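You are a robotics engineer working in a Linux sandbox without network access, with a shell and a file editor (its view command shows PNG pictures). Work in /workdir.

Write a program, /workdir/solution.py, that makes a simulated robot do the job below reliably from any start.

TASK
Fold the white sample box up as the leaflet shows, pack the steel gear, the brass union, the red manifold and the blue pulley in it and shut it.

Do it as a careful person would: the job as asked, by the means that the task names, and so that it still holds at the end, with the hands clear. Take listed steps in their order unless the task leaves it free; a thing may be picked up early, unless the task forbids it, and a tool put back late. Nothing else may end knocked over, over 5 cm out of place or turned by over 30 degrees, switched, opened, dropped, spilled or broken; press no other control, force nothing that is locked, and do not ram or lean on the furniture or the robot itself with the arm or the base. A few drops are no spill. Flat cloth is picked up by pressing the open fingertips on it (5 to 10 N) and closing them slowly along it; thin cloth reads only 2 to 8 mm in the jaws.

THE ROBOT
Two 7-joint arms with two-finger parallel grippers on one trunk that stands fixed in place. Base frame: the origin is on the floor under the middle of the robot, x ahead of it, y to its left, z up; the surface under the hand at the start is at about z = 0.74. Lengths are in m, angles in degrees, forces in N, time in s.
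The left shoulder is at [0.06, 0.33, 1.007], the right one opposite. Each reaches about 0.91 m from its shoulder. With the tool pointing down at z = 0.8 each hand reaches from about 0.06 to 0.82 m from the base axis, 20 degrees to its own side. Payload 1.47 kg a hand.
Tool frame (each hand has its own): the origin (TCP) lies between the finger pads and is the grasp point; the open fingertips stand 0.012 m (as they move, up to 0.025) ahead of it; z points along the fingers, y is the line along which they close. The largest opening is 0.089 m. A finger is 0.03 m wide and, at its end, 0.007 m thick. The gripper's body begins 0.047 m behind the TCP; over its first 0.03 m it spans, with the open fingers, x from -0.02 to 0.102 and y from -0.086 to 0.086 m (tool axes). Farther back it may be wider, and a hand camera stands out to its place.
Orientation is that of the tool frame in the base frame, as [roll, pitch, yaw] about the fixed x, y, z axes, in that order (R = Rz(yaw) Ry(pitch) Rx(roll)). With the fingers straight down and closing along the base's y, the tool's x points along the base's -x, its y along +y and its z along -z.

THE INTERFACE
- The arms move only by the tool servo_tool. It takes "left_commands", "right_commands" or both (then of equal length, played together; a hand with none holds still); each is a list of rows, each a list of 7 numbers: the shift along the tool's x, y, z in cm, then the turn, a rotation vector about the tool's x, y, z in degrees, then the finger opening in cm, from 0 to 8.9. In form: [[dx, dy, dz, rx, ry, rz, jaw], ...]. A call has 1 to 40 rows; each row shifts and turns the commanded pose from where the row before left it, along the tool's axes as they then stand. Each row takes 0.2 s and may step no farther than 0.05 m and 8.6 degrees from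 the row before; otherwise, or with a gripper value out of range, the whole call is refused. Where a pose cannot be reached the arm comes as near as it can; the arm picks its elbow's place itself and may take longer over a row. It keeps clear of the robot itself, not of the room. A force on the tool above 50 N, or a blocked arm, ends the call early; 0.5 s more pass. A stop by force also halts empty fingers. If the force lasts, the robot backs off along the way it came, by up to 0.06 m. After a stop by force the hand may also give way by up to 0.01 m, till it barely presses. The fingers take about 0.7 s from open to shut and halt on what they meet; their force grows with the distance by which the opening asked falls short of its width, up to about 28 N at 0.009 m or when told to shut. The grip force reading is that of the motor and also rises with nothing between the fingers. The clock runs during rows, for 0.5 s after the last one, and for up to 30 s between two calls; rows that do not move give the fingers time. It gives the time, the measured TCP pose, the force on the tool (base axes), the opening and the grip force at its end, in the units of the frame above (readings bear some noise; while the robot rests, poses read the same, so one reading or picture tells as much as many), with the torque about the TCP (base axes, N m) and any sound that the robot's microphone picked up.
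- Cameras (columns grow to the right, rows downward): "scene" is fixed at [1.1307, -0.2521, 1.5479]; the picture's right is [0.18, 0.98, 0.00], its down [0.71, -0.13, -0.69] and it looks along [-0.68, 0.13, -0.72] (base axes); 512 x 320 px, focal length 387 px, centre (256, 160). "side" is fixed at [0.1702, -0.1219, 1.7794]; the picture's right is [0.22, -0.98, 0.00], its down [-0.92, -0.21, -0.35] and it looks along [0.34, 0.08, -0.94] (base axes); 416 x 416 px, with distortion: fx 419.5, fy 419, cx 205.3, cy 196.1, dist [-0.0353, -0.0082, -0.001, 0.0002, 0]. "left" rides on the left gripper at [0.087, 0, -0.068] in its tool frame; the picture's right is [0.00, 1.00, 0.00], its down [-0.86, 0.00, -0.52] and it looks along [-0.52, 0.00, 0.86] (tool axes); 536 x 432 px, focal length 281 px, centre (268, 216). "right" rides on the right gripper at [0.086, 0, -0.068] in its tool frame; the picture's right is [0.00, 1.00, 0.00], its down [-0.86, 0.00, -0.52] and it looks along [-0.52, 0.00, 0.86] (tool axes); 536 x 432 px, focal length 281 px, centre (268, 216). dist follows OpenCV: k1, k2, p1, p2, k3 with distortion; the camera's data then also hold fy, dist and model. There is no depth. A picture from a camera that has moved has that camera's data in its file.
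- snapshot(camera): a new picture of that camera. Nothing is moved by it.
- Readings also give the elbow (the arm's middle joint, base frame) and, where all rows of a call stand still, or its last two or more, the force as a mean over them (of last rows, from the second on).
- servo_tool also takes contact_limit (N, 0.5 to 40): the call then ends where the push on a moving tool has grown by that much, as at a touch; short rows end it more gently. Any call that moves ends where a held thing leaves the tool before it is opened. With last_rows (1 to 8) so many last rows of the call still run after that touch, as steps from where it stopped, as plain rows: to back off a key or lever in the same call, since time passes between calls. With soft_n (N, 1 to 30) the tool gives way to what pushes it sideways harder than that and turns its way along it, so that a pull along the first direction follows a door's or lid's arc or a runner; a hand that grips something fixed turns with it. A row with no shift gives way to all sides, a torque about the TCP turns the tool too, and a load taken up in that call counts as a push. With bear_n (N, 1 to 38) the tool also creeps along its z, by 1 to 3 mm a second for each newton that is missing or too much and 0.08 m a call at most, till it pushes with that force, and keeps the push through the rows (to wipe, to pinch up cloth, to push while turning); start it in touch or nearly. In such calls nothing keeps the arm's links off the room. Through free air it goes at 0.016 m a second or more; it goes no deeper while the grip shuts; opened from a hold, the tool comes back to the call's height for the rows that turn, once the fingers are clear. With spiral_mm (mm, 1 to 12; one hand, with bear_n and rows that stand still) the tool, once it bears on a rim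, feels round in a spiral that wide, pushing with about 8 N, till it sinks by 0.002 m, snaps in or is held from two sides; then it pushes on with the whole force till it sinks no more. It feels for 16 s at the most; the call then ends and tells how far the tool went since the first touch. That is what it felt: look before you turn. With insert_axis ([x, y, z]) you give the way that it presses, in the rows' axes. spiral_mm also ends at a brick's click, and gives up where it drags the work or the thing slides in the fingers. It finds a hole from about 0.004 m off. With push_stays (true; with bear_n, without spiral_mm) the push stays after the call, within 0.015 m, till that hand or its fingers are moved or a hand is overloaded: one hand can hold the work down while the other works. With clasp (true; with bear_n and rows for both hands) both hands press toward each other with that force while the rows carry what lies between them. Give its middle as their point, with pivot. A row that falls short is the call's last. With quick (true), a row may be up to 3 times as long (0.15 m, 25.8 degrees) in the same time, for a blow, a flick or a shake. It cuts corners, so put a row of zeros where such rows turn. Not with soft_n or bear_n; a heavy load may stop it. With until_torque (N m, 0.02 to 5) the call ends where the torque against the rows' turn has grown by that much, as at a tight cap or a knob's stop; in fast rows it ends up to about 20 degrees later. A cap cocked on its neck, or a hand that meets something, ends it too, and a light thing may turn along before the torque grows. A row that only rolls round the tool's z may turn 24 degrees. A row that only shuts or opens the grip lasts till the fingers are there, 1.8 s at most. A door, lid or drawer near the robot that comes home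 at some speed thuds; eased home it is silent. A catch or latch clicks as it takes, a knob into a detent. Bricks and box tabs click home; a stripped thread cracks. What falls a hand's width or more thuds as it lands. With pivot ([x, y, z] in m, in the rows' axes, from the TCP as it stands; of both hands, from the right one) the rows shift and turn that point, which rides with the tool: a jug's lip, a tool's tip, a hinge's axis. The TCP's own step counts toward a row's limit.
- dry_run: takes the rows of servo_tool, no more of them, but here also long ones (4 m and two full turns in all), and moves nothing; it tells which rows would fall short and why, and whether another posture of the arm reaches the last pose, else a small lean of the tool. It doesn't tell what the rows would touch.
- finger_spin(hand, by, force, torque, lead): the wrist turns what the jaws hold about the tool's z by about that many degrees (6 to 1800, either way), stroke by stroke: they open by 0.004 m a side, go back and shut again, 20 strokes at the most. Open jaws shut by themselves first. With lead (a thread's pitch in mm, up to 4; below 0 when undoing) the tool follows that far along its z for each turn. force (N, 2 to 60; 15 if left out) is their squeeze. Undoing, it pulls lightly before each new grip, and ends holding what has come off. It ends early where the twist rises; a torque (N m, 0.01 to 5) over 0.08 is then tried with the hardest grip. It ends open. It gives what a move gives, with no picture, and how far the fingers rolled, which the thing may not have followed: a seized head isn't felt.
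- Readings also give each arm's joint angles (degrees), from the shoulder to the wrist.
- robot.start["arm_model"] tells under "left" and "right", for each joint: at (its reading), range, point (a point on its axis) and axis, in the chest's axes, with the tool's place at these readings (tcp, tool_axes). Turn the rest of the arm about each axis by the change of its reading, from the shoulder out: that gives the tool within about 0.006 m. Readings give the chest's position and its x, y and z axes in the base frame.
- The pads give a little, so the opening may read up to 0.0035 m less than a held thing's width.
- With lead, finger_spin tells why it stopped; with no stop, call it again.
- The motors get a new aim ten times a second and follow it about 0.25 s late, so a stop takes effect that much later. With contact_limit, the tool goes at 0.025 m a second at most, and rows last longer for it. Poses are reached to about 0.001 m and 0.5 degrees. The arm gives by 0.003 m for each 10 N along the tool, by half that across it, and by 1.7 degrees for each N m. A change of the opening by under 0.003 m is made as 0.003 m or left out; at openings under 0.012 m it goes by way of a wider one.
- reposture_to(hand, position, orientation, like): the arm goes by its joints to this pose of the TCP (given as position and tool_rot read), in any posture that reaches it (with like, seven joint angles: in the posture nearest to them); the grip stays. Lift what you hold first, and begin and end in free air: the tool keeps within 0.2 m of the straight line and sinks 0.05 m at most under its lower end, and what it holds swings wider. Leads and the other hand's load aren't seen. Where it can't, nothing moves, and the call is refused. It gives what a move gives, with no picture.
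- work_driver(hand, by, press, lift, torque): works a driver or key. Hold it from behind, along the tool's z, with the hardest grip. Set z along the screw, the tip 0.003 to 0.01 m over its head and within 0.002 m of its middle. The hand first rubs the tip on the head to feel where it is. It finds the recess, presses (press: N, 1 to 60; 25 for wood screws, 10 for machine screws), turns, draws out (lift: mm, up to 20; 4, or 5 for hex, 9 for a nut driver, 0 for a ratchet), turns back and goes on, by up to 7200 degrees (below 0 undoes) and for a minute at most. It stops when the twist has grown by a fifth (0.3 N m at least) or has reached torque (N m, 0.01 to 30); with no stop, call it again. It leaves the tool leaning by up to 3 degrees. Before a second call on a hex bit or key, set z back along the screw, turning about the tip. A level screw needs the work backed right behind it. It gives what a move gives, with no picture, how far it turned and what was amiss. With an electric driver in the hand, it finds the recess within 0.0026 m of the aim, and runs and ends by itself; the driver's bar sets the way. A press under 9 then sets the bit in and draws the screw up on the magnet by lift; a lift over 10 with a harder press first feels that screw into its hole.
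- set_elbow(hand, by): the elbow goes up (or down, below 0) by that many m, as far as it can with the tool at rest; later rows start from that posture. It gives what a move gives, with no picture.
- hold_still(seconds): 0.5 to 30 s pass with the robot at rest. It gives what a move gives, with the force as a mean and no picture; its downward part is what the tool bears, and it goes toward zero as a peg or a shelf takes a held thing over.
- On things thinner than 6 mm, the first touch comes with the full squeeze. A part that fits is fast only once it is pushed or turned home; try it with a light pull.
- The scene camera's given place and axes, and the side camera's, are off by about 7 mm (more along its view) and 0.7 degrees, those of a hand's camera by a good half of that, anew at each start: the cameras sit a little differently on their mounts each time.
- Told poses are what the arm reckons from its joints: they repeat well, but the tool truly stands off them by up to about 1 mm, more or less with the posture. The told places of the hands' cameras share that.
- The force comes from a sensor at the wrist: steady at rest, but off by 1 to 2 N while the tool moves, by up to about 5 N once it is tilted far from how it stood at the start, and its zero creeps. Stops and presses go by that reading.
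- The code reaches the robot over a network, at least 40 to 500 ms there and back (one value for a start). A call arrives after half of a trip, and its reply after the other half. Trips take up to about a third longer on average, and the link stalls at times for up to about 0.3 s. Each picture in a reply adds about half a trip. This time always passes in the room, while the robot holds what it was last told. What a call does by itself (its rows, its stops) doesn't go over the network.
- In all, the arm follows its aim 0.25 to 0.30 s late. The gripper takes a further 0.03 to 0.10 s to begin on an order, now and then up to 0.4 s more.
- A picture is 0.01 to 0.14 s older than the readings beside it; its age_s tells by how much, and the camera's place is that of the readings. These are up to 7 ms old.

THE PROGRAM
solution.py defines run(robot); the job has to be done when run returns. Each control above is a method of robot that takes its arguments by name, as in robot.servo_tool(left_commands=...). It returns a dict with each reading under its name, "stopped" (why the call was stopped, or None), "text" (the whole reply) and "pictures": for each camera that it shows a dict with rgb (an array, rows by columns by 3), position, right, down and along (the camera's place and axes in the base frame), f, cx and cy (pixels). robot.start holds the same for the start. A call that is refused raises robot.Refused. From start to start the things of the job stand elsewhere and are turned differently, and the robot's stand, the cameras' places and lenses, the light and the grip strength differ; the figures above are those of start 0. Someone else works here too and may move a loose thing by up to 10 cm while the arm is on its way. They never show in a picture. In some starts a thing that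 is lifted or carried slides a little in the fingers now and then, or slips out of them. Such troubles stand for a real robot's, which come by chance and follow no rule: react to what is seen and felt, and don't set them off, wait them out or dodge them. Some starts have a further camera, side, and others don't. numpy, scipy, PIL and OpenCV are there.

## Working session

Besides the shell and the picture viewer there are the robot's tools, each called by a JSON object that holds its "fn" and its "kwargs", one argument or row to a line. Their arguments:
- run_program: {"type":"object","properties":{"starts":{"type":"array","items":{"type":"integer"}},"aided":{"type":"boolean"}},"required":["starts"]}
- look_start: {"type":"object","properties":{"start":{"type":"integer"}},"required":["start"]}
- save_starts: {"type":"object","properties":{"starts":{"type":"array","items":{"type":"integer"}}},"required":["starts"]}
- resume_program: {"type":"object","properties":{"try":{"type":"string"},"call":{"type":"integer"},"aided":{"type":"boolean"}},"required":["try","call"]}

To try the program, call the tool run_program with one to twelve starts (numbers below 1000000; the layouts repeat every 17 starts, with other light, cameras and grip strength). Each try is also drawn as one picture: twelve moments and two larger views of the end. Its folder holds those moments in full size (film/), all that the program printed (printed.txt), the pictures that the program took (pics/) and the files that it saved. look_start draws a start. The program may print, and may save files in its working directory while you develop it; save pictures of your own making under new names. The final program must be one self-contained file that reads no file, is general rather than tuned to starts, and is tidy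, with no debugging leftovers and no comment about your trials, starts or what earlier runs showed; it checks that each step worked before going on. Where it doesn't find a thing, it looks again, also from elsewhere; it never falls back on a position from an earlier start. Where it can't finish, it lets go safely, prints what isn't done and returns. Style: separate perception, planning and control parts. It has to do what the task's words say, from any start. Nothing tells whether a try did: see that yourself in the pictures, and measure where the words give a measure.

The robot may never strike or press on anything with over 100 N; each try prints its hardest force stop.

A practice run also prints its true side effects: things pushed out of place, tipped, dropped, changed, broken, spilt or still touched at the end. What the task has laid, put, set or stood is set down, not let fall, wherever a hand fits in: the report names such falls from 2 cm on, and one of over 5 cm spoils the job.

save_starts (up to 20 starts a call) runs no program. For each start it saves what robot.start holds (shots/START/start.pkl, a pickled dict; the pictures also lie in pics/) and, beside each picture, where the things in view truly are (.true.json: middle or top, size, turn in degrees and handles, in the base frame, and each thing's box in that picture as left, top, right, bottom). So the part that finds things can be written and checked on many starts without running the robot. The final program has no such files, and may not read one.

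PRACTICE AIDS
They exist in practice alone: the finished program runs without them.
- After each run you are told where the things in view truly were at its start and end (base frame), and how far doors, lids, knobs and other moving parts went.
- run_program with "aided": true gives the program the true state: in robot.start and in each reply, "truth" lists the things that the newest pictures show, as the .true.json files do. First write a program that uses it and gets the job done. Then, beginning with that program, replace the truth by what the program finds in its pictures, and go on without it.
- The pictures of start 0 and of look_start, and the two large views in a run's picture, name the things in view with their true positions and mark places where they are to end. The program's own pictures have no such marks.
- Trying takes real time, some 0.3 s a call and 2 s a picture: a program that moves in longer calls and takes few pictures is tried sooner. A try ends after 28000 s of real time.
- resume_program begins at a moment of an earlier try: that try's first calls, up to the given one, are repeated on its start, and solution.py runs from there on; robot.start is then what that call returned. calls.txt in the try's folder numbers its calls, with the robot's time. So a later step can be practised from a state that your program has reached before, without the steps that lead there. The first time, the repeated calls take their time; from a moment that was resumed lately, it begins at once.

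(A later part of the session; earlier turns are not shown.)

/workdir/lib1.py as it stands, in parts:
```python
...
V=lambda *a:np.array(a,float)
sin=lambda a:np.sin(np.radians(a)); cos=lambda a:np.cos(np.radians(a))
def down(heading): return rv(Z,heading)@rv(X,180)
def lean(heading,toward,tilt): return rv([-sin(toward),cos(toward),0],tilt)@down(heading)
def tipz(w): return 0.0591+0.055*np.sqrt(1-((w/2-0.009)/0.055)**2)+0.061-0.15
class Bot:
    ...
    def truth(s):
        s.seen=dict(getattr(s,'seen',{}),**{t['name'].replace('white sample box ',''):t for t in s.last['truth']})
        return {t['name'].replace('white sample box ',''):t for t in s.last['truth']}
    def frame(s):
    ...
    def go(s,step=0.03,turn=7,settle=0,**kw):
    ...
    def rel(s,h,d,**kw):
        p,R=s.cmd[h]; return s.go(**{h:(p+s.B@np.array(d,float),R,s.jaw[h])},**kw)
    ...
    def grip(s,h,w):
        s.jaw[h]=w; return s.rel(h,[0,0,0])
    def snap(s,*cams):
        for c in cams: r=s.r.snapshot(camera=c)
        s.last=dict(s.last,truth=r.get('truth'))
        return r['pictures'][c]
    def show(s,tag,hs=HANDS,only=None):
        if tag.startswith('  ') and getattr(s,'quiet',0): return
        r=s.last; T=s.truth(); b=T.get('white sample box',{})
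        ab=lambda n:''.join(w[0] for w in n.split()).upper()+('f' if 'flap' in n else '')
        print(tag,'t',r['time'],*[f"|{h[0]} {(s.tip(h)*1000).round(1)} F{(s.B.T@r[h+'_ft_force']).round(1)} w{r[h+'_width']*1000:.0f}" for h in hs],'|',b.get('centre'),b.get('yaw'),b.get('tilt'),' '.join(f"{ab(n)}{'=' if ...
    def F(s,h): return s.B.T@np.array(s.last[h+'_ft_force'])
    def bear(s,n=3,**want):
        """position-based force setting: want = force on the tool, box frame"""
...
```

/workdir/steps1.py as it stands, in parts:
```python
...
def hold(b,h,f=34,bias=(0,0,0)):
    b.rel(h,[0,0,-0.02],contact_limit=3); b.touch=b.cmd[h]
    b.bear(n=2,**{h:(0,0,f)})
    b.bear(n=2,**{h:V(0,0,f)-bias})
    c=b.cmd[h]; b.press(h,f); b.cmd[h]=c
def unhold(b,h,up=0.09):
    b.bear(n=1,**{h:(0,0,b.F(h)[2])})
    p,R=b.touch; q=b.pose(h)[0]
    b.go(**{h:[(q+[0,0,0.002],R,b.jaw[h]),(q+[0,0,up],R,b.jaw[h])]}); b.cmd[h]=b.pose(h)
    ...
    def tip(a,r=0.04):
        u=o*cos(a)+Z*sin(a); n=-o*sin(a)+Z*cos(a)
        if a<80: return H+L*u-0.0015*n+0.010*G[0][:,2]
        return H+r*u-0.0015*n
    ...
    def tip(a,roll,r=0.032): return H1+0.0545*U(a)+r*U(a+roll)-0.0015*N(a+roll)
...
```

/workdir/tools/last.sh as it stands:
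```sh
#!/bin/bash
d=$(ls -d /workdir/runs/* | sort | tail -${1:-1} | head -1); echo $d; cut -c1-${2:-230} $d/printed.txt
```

{"fn": "resume_program", "kwargs": {
  "try": "runs/031_start0",
  "call": 159,
  "aided": true
}}

```text
start 0: the program ran to its end; ended at 478 s after 89 calls; force stops 0; side effects: none; picture: runs/032_start0/film.png
truly, at the start (base frame, m): white sample box middle [0.447, 0.0, 0.741], turned -10.0 degrees; steel gear middle [0.616, -0.354, 0.748], turned -10.0 degrees; white sample box inside top [0.447, 0.002, 0.743], turned -10.0 degrees; brass union middle [0.467, -0.336, 0.751], turned -12.0 degrees; red manifold middle [0.684, -0.426, 0.749], turned 4.0 degrees; blue pulley middle [0.608, -0.245, 0.749], turned -15.0 degrees; white sample box back wall middle [0.467, 0.121, 0.741], turned to -0.0 degrees (shut 90.0, open 0.0); white sample box right side middle [0.562, -0.02, 0.741], turned to 0.0 degrees (shut 90.0, open 0.0); white sample box left side middle [0.331, 0.02, 0.741], turned to 0.0 degrees (shut 90.0, open 0.0); white sample box front wall middle [0.426, -0.12, 0.741], turned to -0.0 degrees (shut 90.0, open 0.0); white sample box right back ear middle [0.583, 0.1, 0.741], turned to 0.0 degrees (shut 90.0, open 0.0); white sample box left back ear middle [0.352, 0.14, 0.741], turned to 0.0 degrees (shut 90.0, open 0.0); white sample box wall top middle [0.421, -0.149, 0.741], turned to -0.0 degrees (shut 90.0, open 0.0); white sample box right front ear middle [0.541, -0.14, 0.741], turned to -0.0 degrees (shut 90.0, open 0.0); white sample box left front ear middle [0.311, -0.1, 0.741], turned to -0.0 degrees (shut 90.0, open 0.0); white sample box inner wall middle [0.416, -0.177, 0.741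], turned to -0.0 degrees (shut 90.0, open 0.0)
truly, at the end (base frame, m): white sample box middle [0.483, 0.031, 0.742], turned -3.0 degrees; steel gear middle [0.616, -0.354, 0.748], turned -10.0 degrees; white sample box inside top [0.483, 0.033, 0.743], turned -3.0 degrees; brass union middle [0.467, -0.336, 0.751], turned -12.0 degrees; red manifold middle [0.684, -0.426, 0.749], turned 4.0 degrees; blue pulley middle [0.608, -0.245, 0.749], turned -15.0 degrees; white sample box lid flap middle [0.501, 0.358, 0.762], turned to 97.4 degrees (shut 90.0, open 0.0); white sample box left back ear middle [0.425, 0.13, 0.767], turned to 84.2 degrees (shut 90.0, open 0.0); white sample box right back ear middle [0.551, 0.124, 0.767], turned to 82.8 degrees (shut 90.0, open 0.0); white sample box back wall middle [0.489, 0.153, 0.742], turned to -0.0 degrees (shut 90.0, open 0.0); white sample box left side middle [0.391, 0.036, 0.767], turned to 90.3 degrees (shut 90.0, open 0.0); white sample box right side middle [0.574, 0.026, 0.767], turned to 90.0 degrees (shut 90.0, open 0.0); white sample box lid middle [0.496, 0.27, 0.741], turned to 0.0 degrees (shut 90.0, open 0.0); white sample box left lid wing middle [0.41, 0.278, 0.762], turned to 90.8 degrees (shut 90.0, open 0.0); white sample box right lid wing middle [0.581, 0.269, 0.761], turned to 96.0 degrees (shut 90.0, open 0.0); white sample box wall top middle [0.477, -0.062, 0.792], turned to 94.0 degrees (shut 90.0, open 0.0)
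truly, parts that move: white sample box back wall turns from 90 (shut) to 0 (open) degrees: -0 at the start, -0.1 to -0 on the way, -0 at the end; white sample box right side turns from 90 (shut) to 0 (open) degrees: 0 at the start, 0 to 90 on the way, 90 at the end; white sample box left side turns from 90 (shut) to 0 (open) degrees: 0 at the start, 0 to 90.3 on the way, 90.3 at the end; white sample box front wall turns from 90 (shut) to 0 (open) degrees: -0 at the start, -0 to 90.5 on the way, 89.5 at the end; white sample box right back ear turns from 90 (shut) to 0 (open) degrees: 0 at the start, 0 to 82.9 on the way, 82.8 at the end; white sample box left back ear turns from 90 (shut) to 0 (open) degrees: 0 at the start, 0 to 84.2 on the way, 84.2 at the end; white sample box wall top turns from 90 (shut) to 0 (open) degrees: -0 at the start, -0 to 94 on the way, 94 at the end; white sample box right front ear turns from 90 (shut) to 0 (open) degrees: -0 at the start, -0 to 90.1 on the way, 89.6 at the end
96 
free t 420.0 |l [-76.6 280.6  75. ] F[-0.5  0.2 -0.2] w25 | [0.482, 0.03, 0.742] -3.0 0 LBE=84 LLW=91 RBE=83 RLW=96 
away t 425.3 |l [-81.2 389.5 102.2] F[-0.2 -0.1 -0.1] w25 |r [ 26.3  99.  119.9] F[0.3 0.  0.4] w0 | [0.481, 0.028, 0.742] -3.0 0 LBE=84 LLW=91 RBE=83 RLW=96 
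press t 440.3 |l [  0.7 359.3  10.9] F[ 0.  -0.2 -0.2] w50 |r [  2.1 218.3   2.6] F[ -4.4 -11.7  33.7] w0 | [0.483, 0.032, 0.742] -3.0 0 LBE=84 LLW=91 RBE=83 RLW=96 
  edge t 445.0 |l [  1.  351.4   4.6] F[0.  9.1 0. ] w52 | [0.483, 0.032, 0.742] -3.0 0 LBE=84 LLW=91 RBE=83 RLW=96 
  load t 446.9 |l [  1.2 350.3   6.2] F[ 0.7 16.5  0.8] w53 | [0.483, 0.032, 0.742] -3.0 0 LBE=84 LLW=91 LFf=2 RBE=83 RLW=96 
  pry 8 pre 11.0 along 15.2 tilt 7.0 t 448.2 |l [  1.2 349.9  11.2] F[ 0.6 15.4  0.2] w53 | [0.483, 0.032, 0.742] -3.0 0 LBE=84 LLW=91 LFf=9 RBE=83 RLW=96 
  pry 18 pre 12.3 along 16.8 tilt 6.9 t 449.6 |l [  1.1 348.4  16.9] F[ 1.2 17.2  1.3] w53 | [0.483, 0.032, 0.742] -3.0 0 LBE=84 LLW=91 LFf=17 RBE=83 RLW=96 
  pry 32 pre 12.4 along 16.7 tilt 6.8 t 450.9 |l [  1.3 344.7  25. ] F[-0.8 16.3  5. ] w53 | [0.483, 0.032, 0.742] -3.0 0 LBE=84 LLW=91 LFf=29 RBE=83 RLW=96 
  pry 46 pre 12.6 along 18.0 tilt 6.7 t 452.2 |l [  1.4 339.6  32. ] F[-3.9 15.9  9.1] w53 | [0.483, 0.032, 0.742] -3.0 0 LBE=84 LLW=91 LFf=41 RBE=83 RLW=96 
  pry 58 pre 11.9 along 18.5 tilt 6.6 t 453.5 |l [  1.3 333.   38. ] F[-4.1 13.6 12.8] w53 | [0.483, 0.032, 0.742] -3.0 0 LBE=84 LLW=91 LFf=53 RBE=83 RLW=96 
pried t 454.7 |l [  1.6 342.6  58.8] F[-0.4  0.1 -0.1] w50 |r [  2.2 218.4   2.6] F[ -4.3 -10.9  34.7] w0 | [0.483, 0.032, 0.742] -3.0 0 LBE=84 LLW=91 LFf=24 RBE=83 RLW=96 
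behind t 456.0 |l [  0.6 361.1   7.7] F[-0.3 -0.   0.4] w50 | [0.483, 0.032, 0.742] -3.0 0 LBE=84 LLW=91 LFf=24 RBE=83 RLW=96 
over t 460.3 |l [  1.5 283.2  17.9] F[1.2 0.4 2.4] w25 | [0.483, 0.032, 0.742] -3.0 0 LBE=84 LLW=91 LFf=163 RBE=83 RLW=96 
a 160.8 r 37.5
held t 471.0 |l [  0.6 283.4  17.7] F[0.3 1.1 1.3] w26 | [0.483, 0.032, 0.742] -3.0 0 LBE=84 LLW=91 LFf=163 RBE=83 RLW=96 
free t 473.1 |l [  0.1 320.8  77.2] F[-0.3 -0.1 -0.2] w25 | [0.483, 0.032, 0.742] -3.0 0 LBE=84 LLW=91 LFf=98 RBE=83 RLW=96 
away t 477.7 |l [ -1.2 374.7 102.5] F[-0.2 -0.4  0. ] w25 |r [ -1.6  97.4 120.7] F[ 0.5 -0.1  0.4] w0 | [0.483, 0.031, 0.742] -3.0 0 LBE=84 LLW=91 LFf=97 RBE=83 RLW=96 
end t 477.7 |l [ -1.2 374.7 102.5] F[-0.2 -0.4  0. ] w25 |r [ -1.6  97.4 120.7] F[ 0.5 -0.1  0.4] w0 | [0.483, 0.031, 0.742] -3.0 0 LBE=84 LLW=91 LFf=97 RBE=83 RLW=96
```

```bash
cd /workdir; tools/last.sh 1 210 | head -48; tail -3 runs/032_start0/calls.txt
```

```text
/workdir/runs/032_start0
start t 302.9 |l [-5.5 49.3 88.7] F[0.2 0.1 0. ] w0 |r [ -3.9 -91.7  89.7] F[-0.   0.3 -0.1] w0 | [0.477, 0.028, 0.742] -3.0 0 LBE=84 RBE=83 
press t 324.6 |l [112.9 249.8   0.6] F[-0.9  0.9  2.6] w50 |r [-30.1 217.7   4.5] F[-8.  -5.9 34.4] w0 | [0.478, 0.029, 0.742] -3.0 0 LBE=84 RBE=83 
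  edge t 328.5 |l [105.1 249.7   4. ] F[4.  0.2 4.9] w51 | [0.478, 0.029, 0.742] -3.0 0 LBE=84 RBE=83 
  load t 329.8 |l [103.4 249.7   7. ] F[15.8  0.1 -0.3] w53 | [0.478, 0.029, 0.742] -3.0 0 LBE=84 RBE=83 RLW=4 
  pry 8 pre 9.2 along 15.1 tilt 6.5 t 331.1 |l [102.9 249.5  11.2] F[15.8  0.6 -0.7] w53 | [0.478, 0.029, 0.742] -3.0 0 LBE=84 RBE=83 RLW=10 
  pry 18 pre 10.6 along 14.7 tilt 6.4 t 333.0 |l [100.9 249.7  17.7] F[15.5  0.3  1.2] w53 | [0.478, 0.029, 0.742] -3.0 0 LBE=84 RBE=83 RLW=19 
  pry 32 pre 12.2 along 14.5 tilt 6.1 t 334.3 |l [ 97.  249.8  25.6] F[15.5 -0.1  3.2] w53 | [0.478, 0.029, 0.742] -3.0 0 LBE=84 RBE=83 RLW=31 
  pry 46 pre 14.0 along 15.1 tilt 5.9 t 335.7 |l [ 91.9 249.7  32.7] F[14.8 -0.   6.8] w53 | [0.478, 0.029, 0.742] -3.0 0 LBE=84 RBE=83 RLW=43 
  pry 58 pre 15.3 along 16.2 tilt 5.6 t 337.0 |l [ 87.1 249.7  36.7] F[14.2  0.2  9.7] w53 | [0.478, 0.029, 0.742] -3.0 0 LBE=84 RBE=83 RLW=51 
pried t 338.3 |l [ 96.4 249.6  57. ] F[-0.2 -0.2  0.2] w50 |r [-30.1 217.8   4.5] F[-8.1 -5.9 34.3] w0 | [0.478, 0.029, 0.742] -3.0 0 LBE=84 RBE=83 RLW=22 
behind t 339.8 |l [115.2 280.3   7.7] F[ 0.1 -0.1  0.2] w50 | [0.478, 0.029, 0.742] -3.0 0 LBE=84 RBE=83 RLW=22 
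over t 344.1 |l [ 42.7 279.1  20.3] F[ 2.7 -0.1  3.8] w25 | [0.478, 0.029, 0.742] -3.0 0 LBE=84 RBE=83 RLW=155 
a 155.4 r 36.0
over t 345.6 |l [ 41.7 279.1  17.5] F[ 2.  -0.7  3.6] w25 | [0.478, 0.029, 0.742] -3.0 0 LBE=84 RBE=83 RLW=160 
a 160.2 r 35.7
held t 356.3 |l [ 41.6 279.2  17.3] F[ 2.3 -0.5  3. ] w25 | [0.478, 0.029, 0.742] -3.0 0 LBE=84 RBE=83 RLW=160 
free t 358.5 |l [ 76.5 280.2  75. ] F[-0.3 -0.3  0. ] w24 | [0.478, 0.029, 0.742] -3.0 0 LBE=84 RBE=83 RLW=96 
away t 362.6 |l [ 77.6 390.3 102.1] F[ 0.  -0.3  0.5] w24 |r [-30.1 101.1 120.7] F[ 0.2 -0.4  0.2] w0 | [0.477, 0.027, 0.742] -3.0 0 LBE=84 RBE=83 RLW=96 
press t 383.2 |l [-115.9  250.3   10.6] F[-0.4 -0.1  0. ] w48 |r [ 32.3 218.5   3.8] F[-1.3 -6.6 33.3] w0 | [0.479, 0.029, 0.742] -3.0 0 LBE=84 RBE=83 RLW=96 
  edge t 387.2 |l [-103.1  250.9    4.3] F[-5.8 -1.4  4.2] w50 | [0.479, 0.029, 0.742] -3.0 0 LBE=84 RBE=83 RLW=96 
  load t 388.5 |l [-102.3  250.6    3.9] F[-12.4   0.    3.5] w51 | [0.479, 0.029, 0.742] -3.0 0 LBE=84 RBE=83 RLW=96 
  load t 389.6 |l [-99.9 251.5   3.6] F[-15.    1.    2.8] w51 | [0.48, 0.03, 0.742] -3.0 0 LBE=84 RBE=83 RLW=96 
  load t 390.8 |l [-99.4 251.9   4. ] F[-14.5   1.4  -0.4] w51 | [0.48, 0.03, 0.742] -3.0 0 LBE=84 RBE=83 RLW=96 
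  load t 391.9 |l [-98.3 251.8   4.3] F[-16.5   3.2   0.4] w52 | [0.481, 0.03, 0.742] -3.0 0 LBE=84 LLW=1 RBE=83 RLW=96 
  pry 8 pre 11.4 along 15.9 tilt 6.2 t 393.2 |l [-98.  251.9   8.2] F[-16.1   3.1  -1. ] w52 | [0.481, 0.03, 0.742] -3.0 0 LBE=84 LLW=6 RBE=83 RLW=96 
  pry 18 pre 12.2 along 14.8 tilt 6.1 t 394.6 |l [-96.5 252.3  12.4] F[-15.5   2.8  -1.4] w52 | [0.482, 0.03, 0.742] -3.0 0 LBE=84 LLW=12 RBE=83 RLW=96 
  pry 32 pre 13.8 along 17.1 tilt 6.0 t 396.5 |l [-92.3 252.4  19.5] F[-18.    2.1   1.3] w53 | [0.482, 0.03, 0.742] -3.0 0 LBE=84 LLW=22 RBE=83 RLW=96 
  pry 46 pre 13.7 along 19.9 tilt 5.8 t 397.8 |l [-87.9 252.4  26.7] F[-20.1   3.6   6.1] w54 | [0.482, 0.03, 0.742] -3.0 0 LBE=84 LLW=33 RBE=83 RLW=96 
  pry 58 pre 11.7 along 17.9 tilt 6.2 t 399.1 |l [-80.8 252.4  35.4] F[-16.3   3.6   9.9] w53 | [0.482, 0.03, 0.742] -3.0 0 LBE=84 LLW=48 RBE=83 RLW=96 
pried t 400.2 |l [-90.8 253.1  55. ] F[-0.4 -0.   0.1] w50 |r [ 37.2 219.2   3.9] F[ 5.2 -2.8 32.7] w0 | [0.482, 0.03, 0.742] -3.0 0 LBE=84 LLW=20 RBE=83 RLW=96 
behind t 402.1 |l [-116.2  280.4    7.7] F[-0.3 -0.1 -0.4] w50 | [0.482, 0.03, 0.742] -3.0 0 LBE=84 LLW=20 RBE=83 RLW=96 
over t 406.4 |l [-41.3 280.3  19.1] F[-2.9 -0.5  4.2] w26 | [0.482, 0.03, 0.742] -3.0 0 LBE=84 LLW=152 RBE=83 RLW=96 
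a 158.3 r 36.7
held t 417.0 |l [-41.2 280.4  18.8] F[-2.6 -0.4  3.8] w26 | [0.482, 0.03, 0.742] -3.0 0 LBE=84 LLW=152 RBE=83 RLW=96 
free t 420.0 |l [-76.6 280.6  75. ] F[-0.5  0.2 -0.2] w25 | [0.482, 0.03, 0.742] -3.0 0 LBE=84 LLW=91 RBE=83 RLW=96 
away t 425.3 |l [-81.2 389.5 102.2] F[-0.2 -0.1 -0.1] w25 |r [ 26.3  99.  119.9] F[0.3 0.  0.4] w0 | [0.481, 0.028, 0.742] -3.0 0 LBE=84 LLW=91 RBE=83 RLW=96 
press t 440.3 |l [  0.7 359.3  10.9] F[ 0.  -0.2 -0.2] w50 |r [  2.1 218.3   2.6] F[ -4.4 -11.7  33.7] w0 | [0.483, 0.032, 0.742] -3.0 0 LBE=84 LLW=91 RBE=83 RLW=96 
  edge t 445.0 |l [  1.  351.4   4.6] F[0.  9.1 0. ] w52 | [0.483, 0.032, 0.742] -3.0 0 LBE=84 LLW=91 RBE=83 RLW=96 
  load t 446.9 |l [  1.2 350.3   6.2] F[ 0.7 16.5  0.8] w53 | [0.483, 0.032, 0.742] -3.0 0 LBE=84 LLW=91 LFf=2 RBE=83 RLW=96 
  pry 8 pre 11.0 along 15.2 tilt 7.0 t 448.2 |l [  1.2 349.9  11.2] F[ 0.6 15.4  0.2] w53 | [0.483, 0.032, 0.742] -3.0 0 LBE=84 LLW=91 LFf=9 RBE=83 RLW=96 
  pry 18 pre 12.3 along 16.8 tilt 6.9 t 449.6 |l [  1.1 348.4  16.9] F[ 1.2 17.2  1.3] w53 | [0.483, 0.032, 0.742] -3.0 0 LBE=84 LLW=91 LFf=17 RBE=83 RLW=96 
  pry 32 pre 12.4 along 16.7 tilt 6.8 t 450.9 |l [  1.3 344.7  25. ] F[-0.8 16.3  5. ] w53 | [0.483, 0.032, 0.742] -3.0 0 LBE=84 LLW=91 LFf=29 RBE=83 RLW=96 
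  pry 46 pre 12.6 along 18.0 tilt 6.7 t 452.2 |l [  1.4 339.6  32. ] F[-3.9 15.9  9.1] w53 | [0.483, 0.032, 0.742] -3.0 0 LBE=84 LLW=91 LFf=41 RBE=83 RLW=96 
  pry 58 pre 11.9 along 18.5 tilt 6.6 t 453.5 |l [  1.3 333.   38. ] F[-4.1 13.6 12.8] w53 | [0.483, 0.032, 0.742] -3.0 0 LBE=84 LLW=91 LFf=53 RBE=83 RLW=96 
pried t 454.7 |l [  1.6 342.6  58.8] F[-0.4  0.1 -0.1] w50 |r [  2.2 218.4   2.6] F[ -4.3 -10.9  34.7] w0 | [0.483, 0.032, 0.742] -3.0 0 LBE=84 LLW=91 LFf=24 RBE=83 RLW=96 
behind t 456.0 |l [  0.6 361.1   7.7] F[-0.3 -0.   0.4] w50 | [0.483, 0.032, 0.742] -3.0 0 LBE=84 LLW=91 LFf=24 RBE=83 RLW=96 
over t 460.3 |l [  1.5 283.2  17.9] F[1.2 0.4 2.4] w25 | [0.483, 0.032, 0.742] -3.0 0 LBE=84 LLW=91 LFf=163 RBE=83 RLW=96 
246 475.8 s servo_tool
247 477.7 s servo_tool
248 477.9 s snapshot
```

View /workdir/runs/032_start0/film.png

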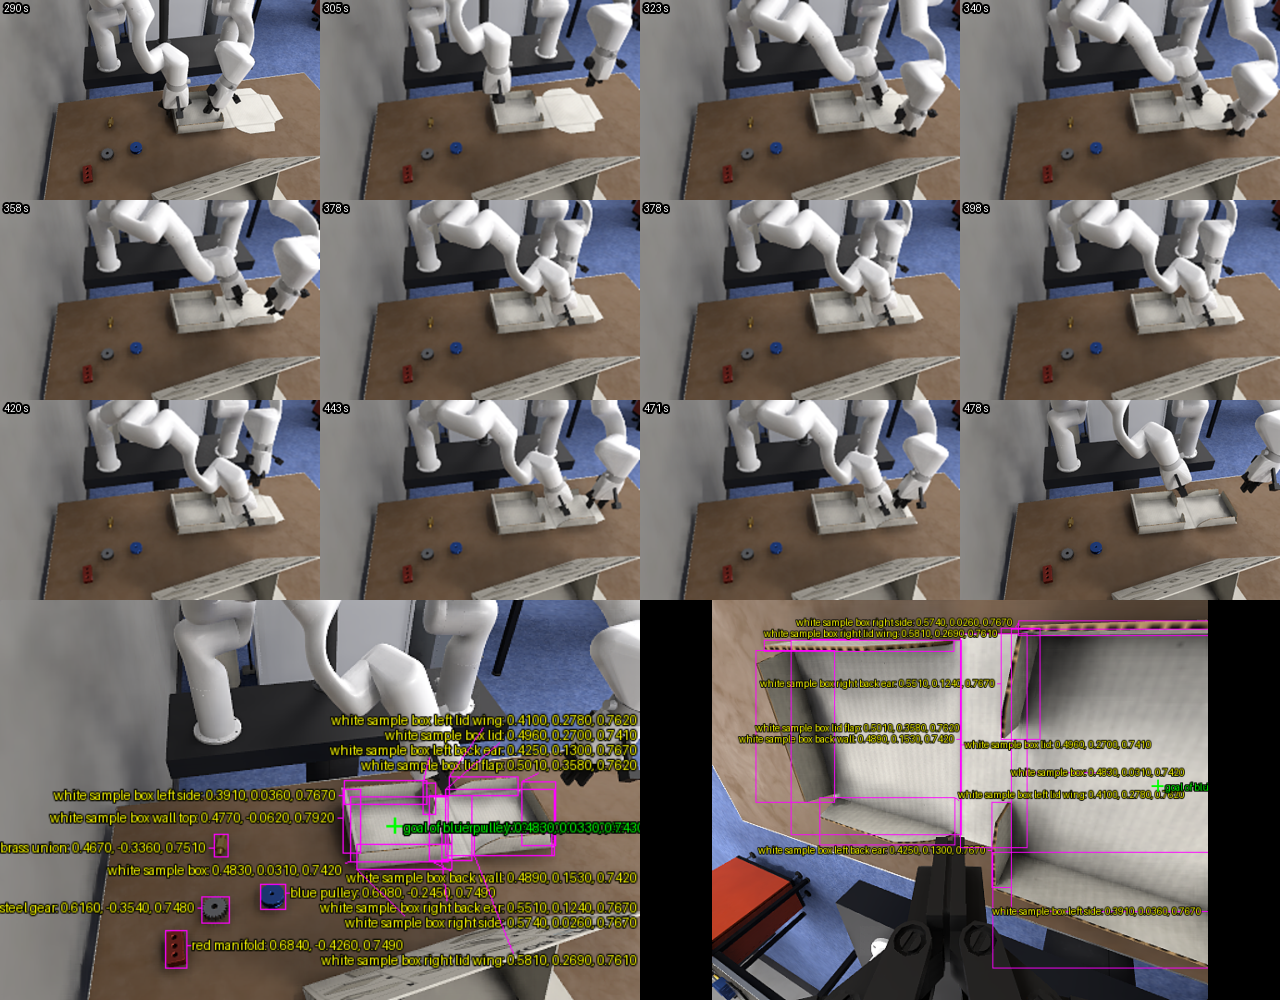

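```bash
cd /workdir; cat >> steps1.py <<'EOF'

def pack(b):
    T=b.T
    spots={'steel gear':(0.036,0.032,0.047),'blue pulley':(-0.036,0.032,0.045),'red manifold':(0.036,-0.04,0.03),'brass union':(-0.036,-0.04,0.025)}
    for n,(x,y,w) in spots.items():
        t=b.seen[n]; c=V(*t['centre'][:2],0.74); hd=t['yaw'] if w<0.04 else 0
        if t['size'][0]<t['size'][1]: hd+=90
        J=w+0.025; R=down(hd); P=lambda z,j:(c+Z*(z+tipz(w)),R,j)
        b.go(right=[P(0.1,J),P(0.003,J)]); b.grip('right',w-0.01); b.go(right=P(0.09,w-0.01),settle=3); b.show(n,['right'])
        b.go(right=[T([x,y,0.09],down(0),w)[:2]+(w-0.01,),T([x,y,0.015],down(0),w)[:2]+(w-0.01,)])
        b.rel('right',[0,0,-0.015],contact_limit=3); b.show('set',['right'])
        b.grip('right',w+0.008); b.rel('right',[0,0,0.09])
def u(a): return V(0,cos(a),sin(a))
def nrm(a): return V(0,sin(a),-cos(a))
HB=V(0,0.0967,0.0015)
def lid_up(b):
    T=b.T; RH=lean(-90,-90,15); A=(-0.015,0,0); R=lean(90,90,8)
    b.go(right=[T([0,-0.093,0.1],RH),T([0,-0.093,0.062],RH)],left=[T([0,0.36,0.1],R,0,A),T([0,0.341,0.01],R,0,A)])
    hold(b,'right',15); b.show('held')
    b.rel('left',[0,0,-0.012],contact_limit=2); z=b.tip('left',A)[2]
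    b.go(left=T([0,0.328,z],R,0,A),step=0.004,settle=1); b.show('edge',['left'])
    b.bear(n=2,left=(0,7,0)); b.show('load',['left'])
    p,Rc=b.cmd['left']; c0=b.B.T@(p+Rc@(V(*A)+[0,0,tipz(0)])-b.c); L=c0[1]-HB[1]
    for a in (2,5,10,20,30,40,50):
        b.go(left=T(V(0,HB[1],c0[2])+L*u(a),R,0,A),step=0.01,settle=1); b.show('lift %d'%a,['left'])
    b.rel('left',[0,0.1,0.01]); b.show('free',['left'])
EOF
cat > exp.py <<'EOF'
def run(robot):
    b=Bot(robot); b.hide=('FW','IW','LFE','RFE','WT','LS','RS')
    T=b.T; b.jaw['right']=0
    b.go(right=T([0,-0.1,0.15],down(0)),left=T([0,0.39,0.15],down(90)))
    b.snap('scene'); b.truth()
    pack(b); b.frame()
    b.snap('right')
    lid_up(b)
    b.snap('scene'); b.show('end')
EOF
cat lib1.py steps1.py exp.py > solution.py
```

```text
(no output)
```

{"fn": "resume_program", "kwargs": {
  "try": "runs/032_start0",
  "call": 247,
  "aided": true
}}

```text
start 0: the program ran to its end; ended at 576 s after 51 calls; force stops 0; side effects: sample box roll is still touched; brass union was let fall 3 cm into its place; picture: runs/033_start0/film.png
truly, at the start (base frame, m): white sample box middle [0.447, 0.0, 0.741], turned -10.0 degrees; steel gear middle [0.616, -0.354, 0.748], turned -10.0 degrees; white sample box inside top [0.447, 0.002, 0.743], turned -10.0 degrees; brass union middle [0.467, -0.336, 0.751], turned -12.0 degrees; red manifold middle [0.684, -0.426, 0.749], turned 4.0 degrees; blue pulley middle [0.608, -0.245, 0.749], turned -15.0 degrees; white sample box back wall middle [0.467, 0.121, 0.741], turned to -0.0 degrees (shut 90.0, open 0.0); white sample box right side middle [0.562, -0.02, 0.741], turned to 0.0 degrees (shut 90.0, open 0.0); white sample box left side middle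 [0.331, 0.02, 0.741], turned to 0.0 degrees (shut 90.0, open 0.0); white sample box front wall middle [0.426, -0.12, 0.741], turned to -0.0 degrees (shut 90.0, open 0.0); white sample box right back ear middle [0.583, 0.1, 0.741], turned to 0.0 degrees (shut 90.0, open 0.0); white sample box left back ear middle [0.352, 0.14, 0.741], turned to 0.0 degrees (shut 90.0, open 0.0); white sample box wall top middle [0.421, -0.149, 0.741], turned to -0.0 degrees (shut 90.0, open 0.0); white sample box right front ear middle [0.541, -0.14, 0.741], turned to -0.0 degrees (shut 90.0, open 0.0); white sample box left front ear middle [0.311, -0.1, 0.741], turned to -0.0 degrees (shut 90.0, open 0.0); white sample box inner wall middle [0.416, -0.177, 0.741], turned to -0.0 degrees (shut 90.0, open 0.0)
truly, at the end (base frame, m): white sample box middle [0.483, 0.03, 0.741], turned -3.0 degrees; steel gear middle [0.518, 0.061, 0.751], turned -13.0 degrees; white sample box inside top [0.483, 0.032, 0.743], turned -3.0 degrees; brass union middle [0.511, -0.267, 0.751], turned -57.0 degrees; red manifold middle [0.518, -0.012, 0.752], turned -3.0 degrees; blue pulley middle [0.451, 0.064, 0.752], turned -18.0 degrees; white sample box wall top middle [0.478, -0.063, 0.792], turned to 93.9 degrees (shut 90.0, open 0.0); white sample box front wall middle [0.478, -0.066, 0.767], turned to 90.0 degrees (shut 90.0, open 0.0); white sample box inner wall middle [0.478, -0.059, 0.767], turned to 85.3 degrees (shut 90.0, open 0.0); white sample box left front ear middle [0.416, -0.06, 0.767], turned to 89.6 degrees (shut 90.0, open 0.0); white sample box right front ear middle [0.54, -0.067, 0.767], turned to 89.6 degrees (shut 90.0, open 0.0); white sample box left side middle [0.392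, 0.035, 0.767], turned to 90.3 degrees (shut 90.0, open 0.0); white sample box right side middle [0.575, 0.025, 0.767], turned to 90.0 degrees (shut 90.0, open 0.0); white sample box lid flap middle [0.502, 0.357, 0.765], turned to 97.5 degrees (shut 90.0, open 0.0); white sample box left back ear middle [0.426, 0.129, 0.767], turned to 84.2 degrees (shut 90.0, open 0.0); white sample box right back ear middle [0.552, 0.123, 0.767], turned to 82.8 degrees (shut 90.0, open 0.0)
truly, parts that move: white sample box back wall turns from 90 (shut) to 0 (open) degrees: -0 at the start, -0.1 to -0 on the way, 0 at the end; white sample box right side turns from 90 (shut) to 0 (open) degrees: 0 at the start, 0 to 90 on the way, 90 at the end; white sample box left side turns from 90 (shut) to 0 (open) degrees: 0 at the start, 0 to 90.3 on the way, 90.3 at the end; white sample box front wall turns from 90 (shut) to 0 (open) degrees: -0 at the start, -0 to 90.1 on the way, 90 at the end; white sample box right back ear turns from 90 (shut) to 0 (open) degrees: 0 at the start, 0 to 82.9 on the way, 82.8 at the end; white sample box left back ear turns from 90 (shut) to 0 (open) degrees: 0 at the start, 0 to 84.2 on the way, 84.2 at the end; white sample box wall top turns from 90 (shut) to 0 (open) degrees: -0 at the start, -0 to 94 on the way, 93.9 at the end; white sample box right front ear turns from 90 (shut) to 0 (open) degrees: -0 at the start, -0 to 89.7 on the way, 89.6 at the end
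ce on the tool changed by as muc ('stopped in row 1 (right hand)', "the force on the tool changed by as much as was asked; the commanded pose now lies on the row's line, as far along as the tool got")
brass union t 536.2 |r [   2.7 -367.9   90.1] F[ 0.2 -0.1 -0.2] w15 | [0.483, 0.031, 0.741] -3.0 0 LBE~84 LLW=91 LFf=97 RBE~83 RLW=96 STOP stopped in row 4 (right hand): the held thing left the tool; the comma ('stopped in row 4 (right hand)', 'the held thing left the tool; the commanded pose is now the measured one')
set t 541.5 |r [-35.8 -39.7   2.6] F[0.3 0.  0.6] w15 | [0.483, 0.031, 0.741] -3.0 0 LBE=84 LLW~91 LFf=97 RBE~83 RLW~96 STOP stopped in row 1 (right hand): the force on the tool changed by as muc ('stopped in row 1 (right hand)', "the force on the tool changed by as much as was asked; the commanded pose now lies on the row's line, as far along as the tool got")
held t 557.4 |l [ -0.2 355.9   9.3] F[-0.7 -0.2  0.1] w0 |r [  0.  -93.1  53.8] F[-1.9 -1.7 16.1] w0 | [0.483, 0.031, 0.741] -3.0 0 LBE~84 LLW=91 LFf=97 RBE~83 RLW~96 
edge t 560.5 |l [  0.5 346.6   2.7] F[-0.8  5.  -0.1] w0 | [0.483, 0.031, 0.741] -3.0 0 LBE~84 LLW=91 LFf=97 RBE~83 RLW=96 
load t 562.8 |l [  0.3 345.5   2.9] F[0.2 6.1 0. ] w0 | [0.483, 0.03, 0.741] -3.0 0 LBE~84 LLW=91 LFf=98 RBE~83 RLW=96 
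lift 2 t 563.9 |l [  0.8 345.1  10.9] F[-1.3  6.   0.1] w0 | [0.483, 0.03, 0.741] -3.0 0 LBE~84 LLW=91 L=2 LFf=98 RBE~83 RLW=96 
lift 5 t 565.3 |l [  1.2 344.   22.9] F[-1.1  5.8  0.5] w0 | [0.483, 0.03, 0.741] -3.0 0 LBE~84 LLW=91 L=4 LFf=98 RBE~83 RLW=96 
lift 10 t 566.8 |l [  1.3 341.1  42.7] F[-1.3  4.8  0.6] w0 | [0.483, 0.03, 0.741] -3.0 0 LBE~84 LLW=91 L=7 LFf=98 RBE~83 RLW=96 
lift 20 t 568.7 |l [  1.2 329.6  81.5] F[0.  2.8 0.7] w0 | [0.483, 0.03, 0.741] -3.0 0 LBE~84 LLW=91 L=12 LFf=98 RBE~83 RLW=96 
lift 30 t 570.6 |l [  1.  309.8 116.9] F[-0.4 -0.1  0.2] w0 | [0.483, 0.03, 0.741] -3.0 0 LBE~84 LLW~91 L=1 LFf=98 RBE~83 RLW=96 
lift 40 t 572.6 |l [  0.8 287.1 150.5] F[-0.4 -0.1  0. ] w0 | [0.483, 0.03, 0.741] -3.0 0 LBE~84 LLW=91 L=1 LFf=98 RBE~83 RLW~96 
lift 50 t 574.5 |l [  1.  258.5 178.9] F[-0.4  0.1  0.2] w0 | [0.483, 0.03, 0.741] -3.0 0 LBE~84 LLW=91 L~1 LFf=98 RBE~83 RLW=96 
free t 576.1 |l [  0.6 359.  188.7] F[-0.3 -0.3  0.1] w0 | [0.483, 0.03, 0.741] -3.0 0 LBE=84 LLW~91 L~1 LFf=98 RBE=83 RLW~96 
end t 576.1 |l [  0.6 359.  188.7] F[-0.3 -0.3  0.1] w0 |r [  0.3 -93.4  54. ] F[-1.6 -1.8 15.9] w0 | [0.483, 0.03, 0.741] -3.0 0 LBE=84 LLW~91 L~1 LFf=98 RBE=83 RLW~96
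```

```bash
cd /workdir; tools/last.sh 1 170 | head -10; sed -n '248,300p' runs/033_start0/calls.txt | tr '\n' ';'
```

```text
/workdir/runs/033_start0
steel gear t 488.4 |r [ 156.4 -376.6   90.8] F[ 0.1  0.  -1.7] w46 | [0.483, 0.031, 0.742] -3.0 0 LBE=84 LLW=91 LFf=97 RBE=83 RLW=96 
set t 494.2 |r [36.9 32.1  6.4] F[ 0.1  0.  -1.6] w46 | [0.483, 0.031, 0.742] -3.0 0 LBE=84 LLW~91 LFf~97 RBE=83 RLW~96 STOP stopped in row 1 (right hand): the force on t
blue pulley t 503.6 |r [ 138.3 -269.4   89.1] F[ 0.2  0.1 -0.7] w46 | [0.483, 0.031, 0.741] -3.0 0 LBE~84 LLW=91 LFf=97 RBE~83 RLW=96 
set t 509.7 |r [-35.2  32.    5.8] F[0.5 0.1 0.4] w46 | [0.483, 0.031, 0.741] -3.0 0 LBE=84 LLW~91 LFf~97 RBE=83 RLW~96 STOP stopped in row 1 (right hand): the force on t
red manifold t 521.6 |r [ 224.6 -446.1   88.3] F[ 0.2  0.1 -0.6] w30 | [0.483, 0.031, 0.741] -3.0 0 LBE=84 LLW=91 LFf=97 RBE=83 RLW=96 
set t 527.4 |r [ 35.4 -39.8   3.8] F[0.5 0.2 0.2] w30 | [0.483, 0.031, 0.741] -3.0 0 LBE=84 LLW~91 LFf=97 RBE=83 RLW~96 STOP stopped in row 1 (right hand): the force on t
brass union t 536.2 |r [   2.7 -367.9   90.1] F[ 0.2 -0.1 -0.2] w15 | [0.483, 0.031, 0.741] -3.0 0 LBE~84 LLW=91 LFf=97 RBE~83 RLW=96 STOP stopped in row 4 (right hand): 
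set t 541.5 |r [-35.8 -39.7   2.6] F[0.3 0.  0.6] w15 | [0.483, 0.031, 0.741] -3.0 0 LBE=84 LLW~91 LFf=97 RBE~83 RLW~96 STOP stopped in row 1 (right hand): the force on t
held t 557.4 |l [ -0.2 355.9   9.3] F[-0.7 -0.2  0.1] w0 |r [  0.  -93.1  53.8] F[-1.9 -1.7 16.1] w0 | [0.483, 0.031, 0.741] -3.0 0 LBE~84 LLW=91 LFf=97 RBE~83 RLW~96 
248 481.2 s servo_tool;249 481.4 s snapshot;250 485.2 s servo_tool;251 486.5 s servo_tool;252 488.4 s servo_tool;253 492.8 s servo_tool;254 494.2 s servo_tool;255 495.3 s servo_tool;256 496.6 s servo_tool;257 500.4 s servo_tool;258 501.7 s servo_tool;259 503.6 s servo_tool;260 508.2 s servo_tool;261 509.7 s servo_tool;262 511.7 s servo_tool;263 513.0 s servo_tool;264 518.3 s servo_tool;265 519.7 s servo_tool;266 521.6 s servo_tool;267 525.9 s servo_tool;268 527.4 s servo_tool;269 528.5 s servo_tool;270 529.9 s servo_tool;271 533.6 s servo_tool;272 535.0 s servo_tool;273 536.2 s servo_tool;274 540.0 s servo_tool;275 541.5 s servo_tool;276 542.7 s servo_tool;277 544.0 s servo_tool;278 544.2 s snapshot;279 549.4 s servo_tool;280 550.8 s servo_tool;281 551.9 s servo_tool;282 553.0 s servo_tool;283 554.2 s servo_tool;284 555.3 s servo_tool;285 557.4 s servo_tool;286 558.8 s servo_tool;287 560.5 s servo_tool;288 561.7 s servo_tool;289 562.8 s servo_tool;290 563.9 s servo_tool;291 565.3 s servo_tool;292 566.8 s servo_tool;293 568.7 s servo_tool;294 570.6 s servo_tool;295 572.6 s servo_tool;296 574.5 s servo_tool;297 576.1 s servo_tool;298 576.2 s snapshot;
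```

View /workdir/runs/033_start0/film.png

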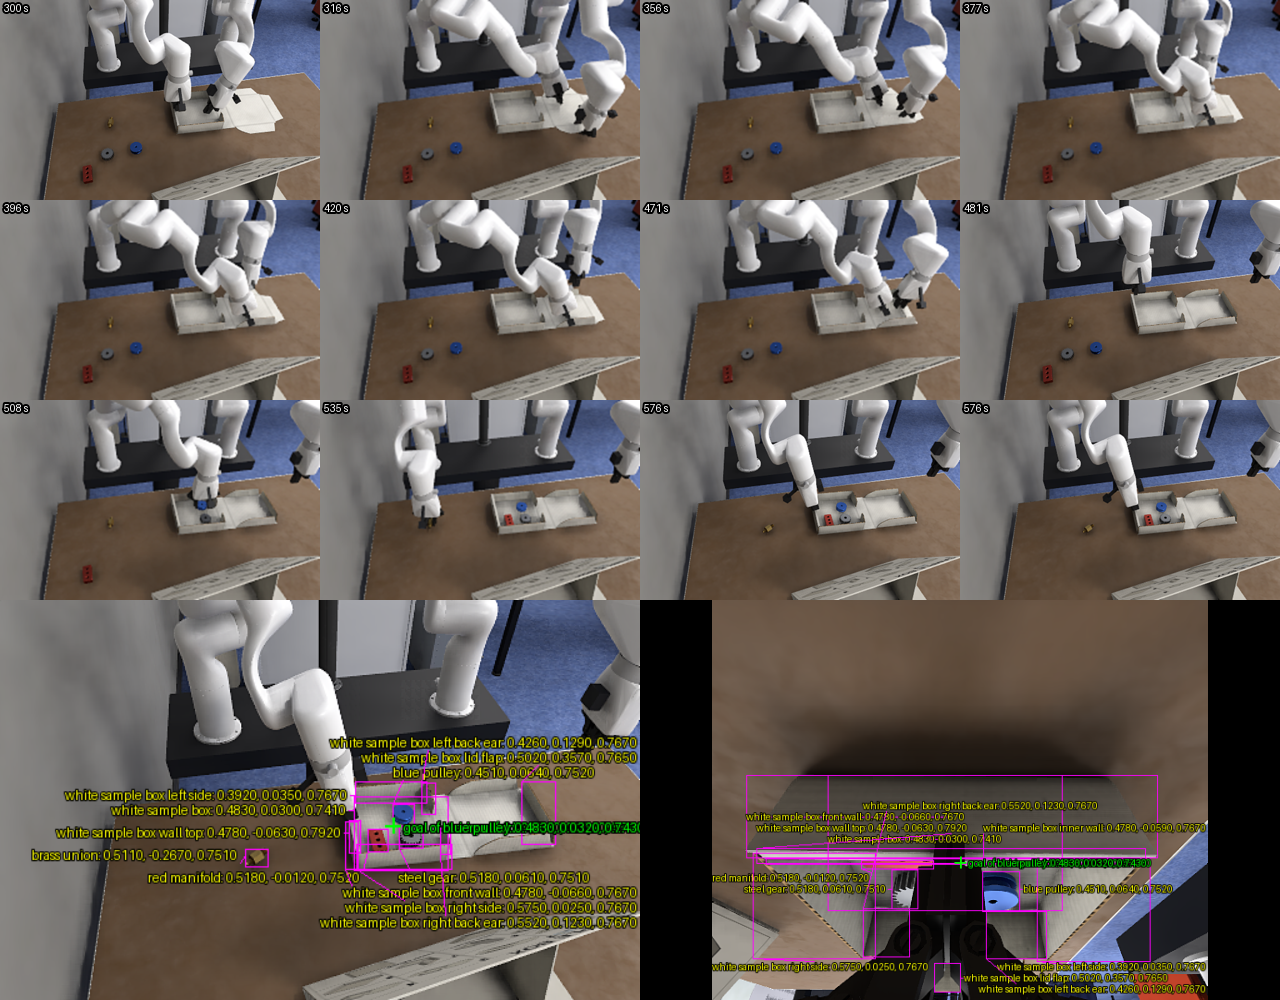

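```bash
cd /workdir; python3 - <<'EOF'
s=open('steps1.py').read()
s=s[:s.index('def lid_up(b):')]
s=s.replace("def pack(b):","def pack(b,only=None):").replace("        t=b.seen[n]; c=V(*t['centre'][:2],0.74)","        if only and n not in only: continue\n        t=b.seen[n]; c=V(*t['centre'][:2],0.74)")
s+='''def lid_up(b,f=97):
    T=b.T; RH=lean(-90,-90,15); S=lambda t:b.show(t,['left'])
    def G(a,J,depth=0.018,pull=0.0):
        return T(HB+(0.2337+pull)*u(a)+depth*u(a+f),lean(0,-90,a+f-90),J)
    b.go(right=[T([0,-0.093,0.1],RH),T([0,-0.093,0.062],RH)],left=[G(0,0.03,0.08),G(0,0.03)])
    hold(b,'right',15); b.show('held')
    b.go(left=G(0,0.0),settle=3); S('pinched')
    for a in (5,15,30,45,55):
        b.go(left=G(a,0,pull=0.001),step=0.015,settle=1); S('lift %d'%a)
    b.go(left=[G(a,0) for a in (45,35,28)],step=0.015,settle=1); S('lower')
    b.go(left=[G(28,0.03),G(28,0.03,0.08)]); S('free')
def lid_push(b):
    T=b.T; A=(-0.015,0,0); R=lean(90,90,25); S=lambda t:b.show(t,['left'])
    def G(a,l,r,gap=0):
        p=HB+0.0507*u(a)+r*u(a+l)+(0.0015+gap)*nrm(a+l)
        return T(p+(0.015*R[:,2] if a+l<60 else 0),R,0,A)
    b.go(left=[T([0,0.3,0.25],R,0,A),T([0,0.37,0.2],R,0,A),T([0,0.345,0.06],R,0,A)])
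    for a,l,r in ((20,0,.186),(30,0,.186),(40,0,.186),(50,3,.186),(60,8,.165),(72,12,.155),(84,14,.145),(90,20,.135),(90,32,.13)):
        b.go(left=G(a,l,r),step=0.015,settle=1); S('push %d %d'%(a,l))
    b.snap('scene')
    unhold(b,'right',0.02); b.rel('right',[0,-0.08,0.02]); b.frame()
    for a,l,r in ((90,40,.13),(90,48,.13),(90,56,.13),(90,64,.13),(90,72,.13)):
        b.go(left=G(a,l,r),step=0.01,settle=1); S('push %d %d'%(a,l))
    b.snap('scene','right')
    for a,l,r in ((90,76,.13),(90,80,.13),(90,84,.13),(90,88,.13),(90,90,.13),(90,92,.13)):
        b.go(left=G(a,l,r),step=0.005,settle=1); S('push %d %d'%(a,l))
        if b.F('left')[2]>15: break
    b.snap('scene','right')
    b.last=b.r.hold_still(seconds=10)
    for k in range(4): b.rel('left',[0,0,0.015],settle=1); S('up')
'''
open('steps1.py','w').write(s)
EOF
cat > exp.py <<'EOF'
def run(robot):
    b=Bot(robot); b.hide=('FW','IW','LFE','RFE','WT','LS','RS')
    T=b.T
    b.snap('scene'); b.truth()
    pack(b,['brass union']); b.frame()
    b.go(left=T([0,0.39,0.15],down(0)))
    lid_up(b)
    lid_push(b)
    b.snap('scene'); b.show('end')
EOF
cat lib1.py steps1.py exp.py > solution.py
```

```text
(no output)
```

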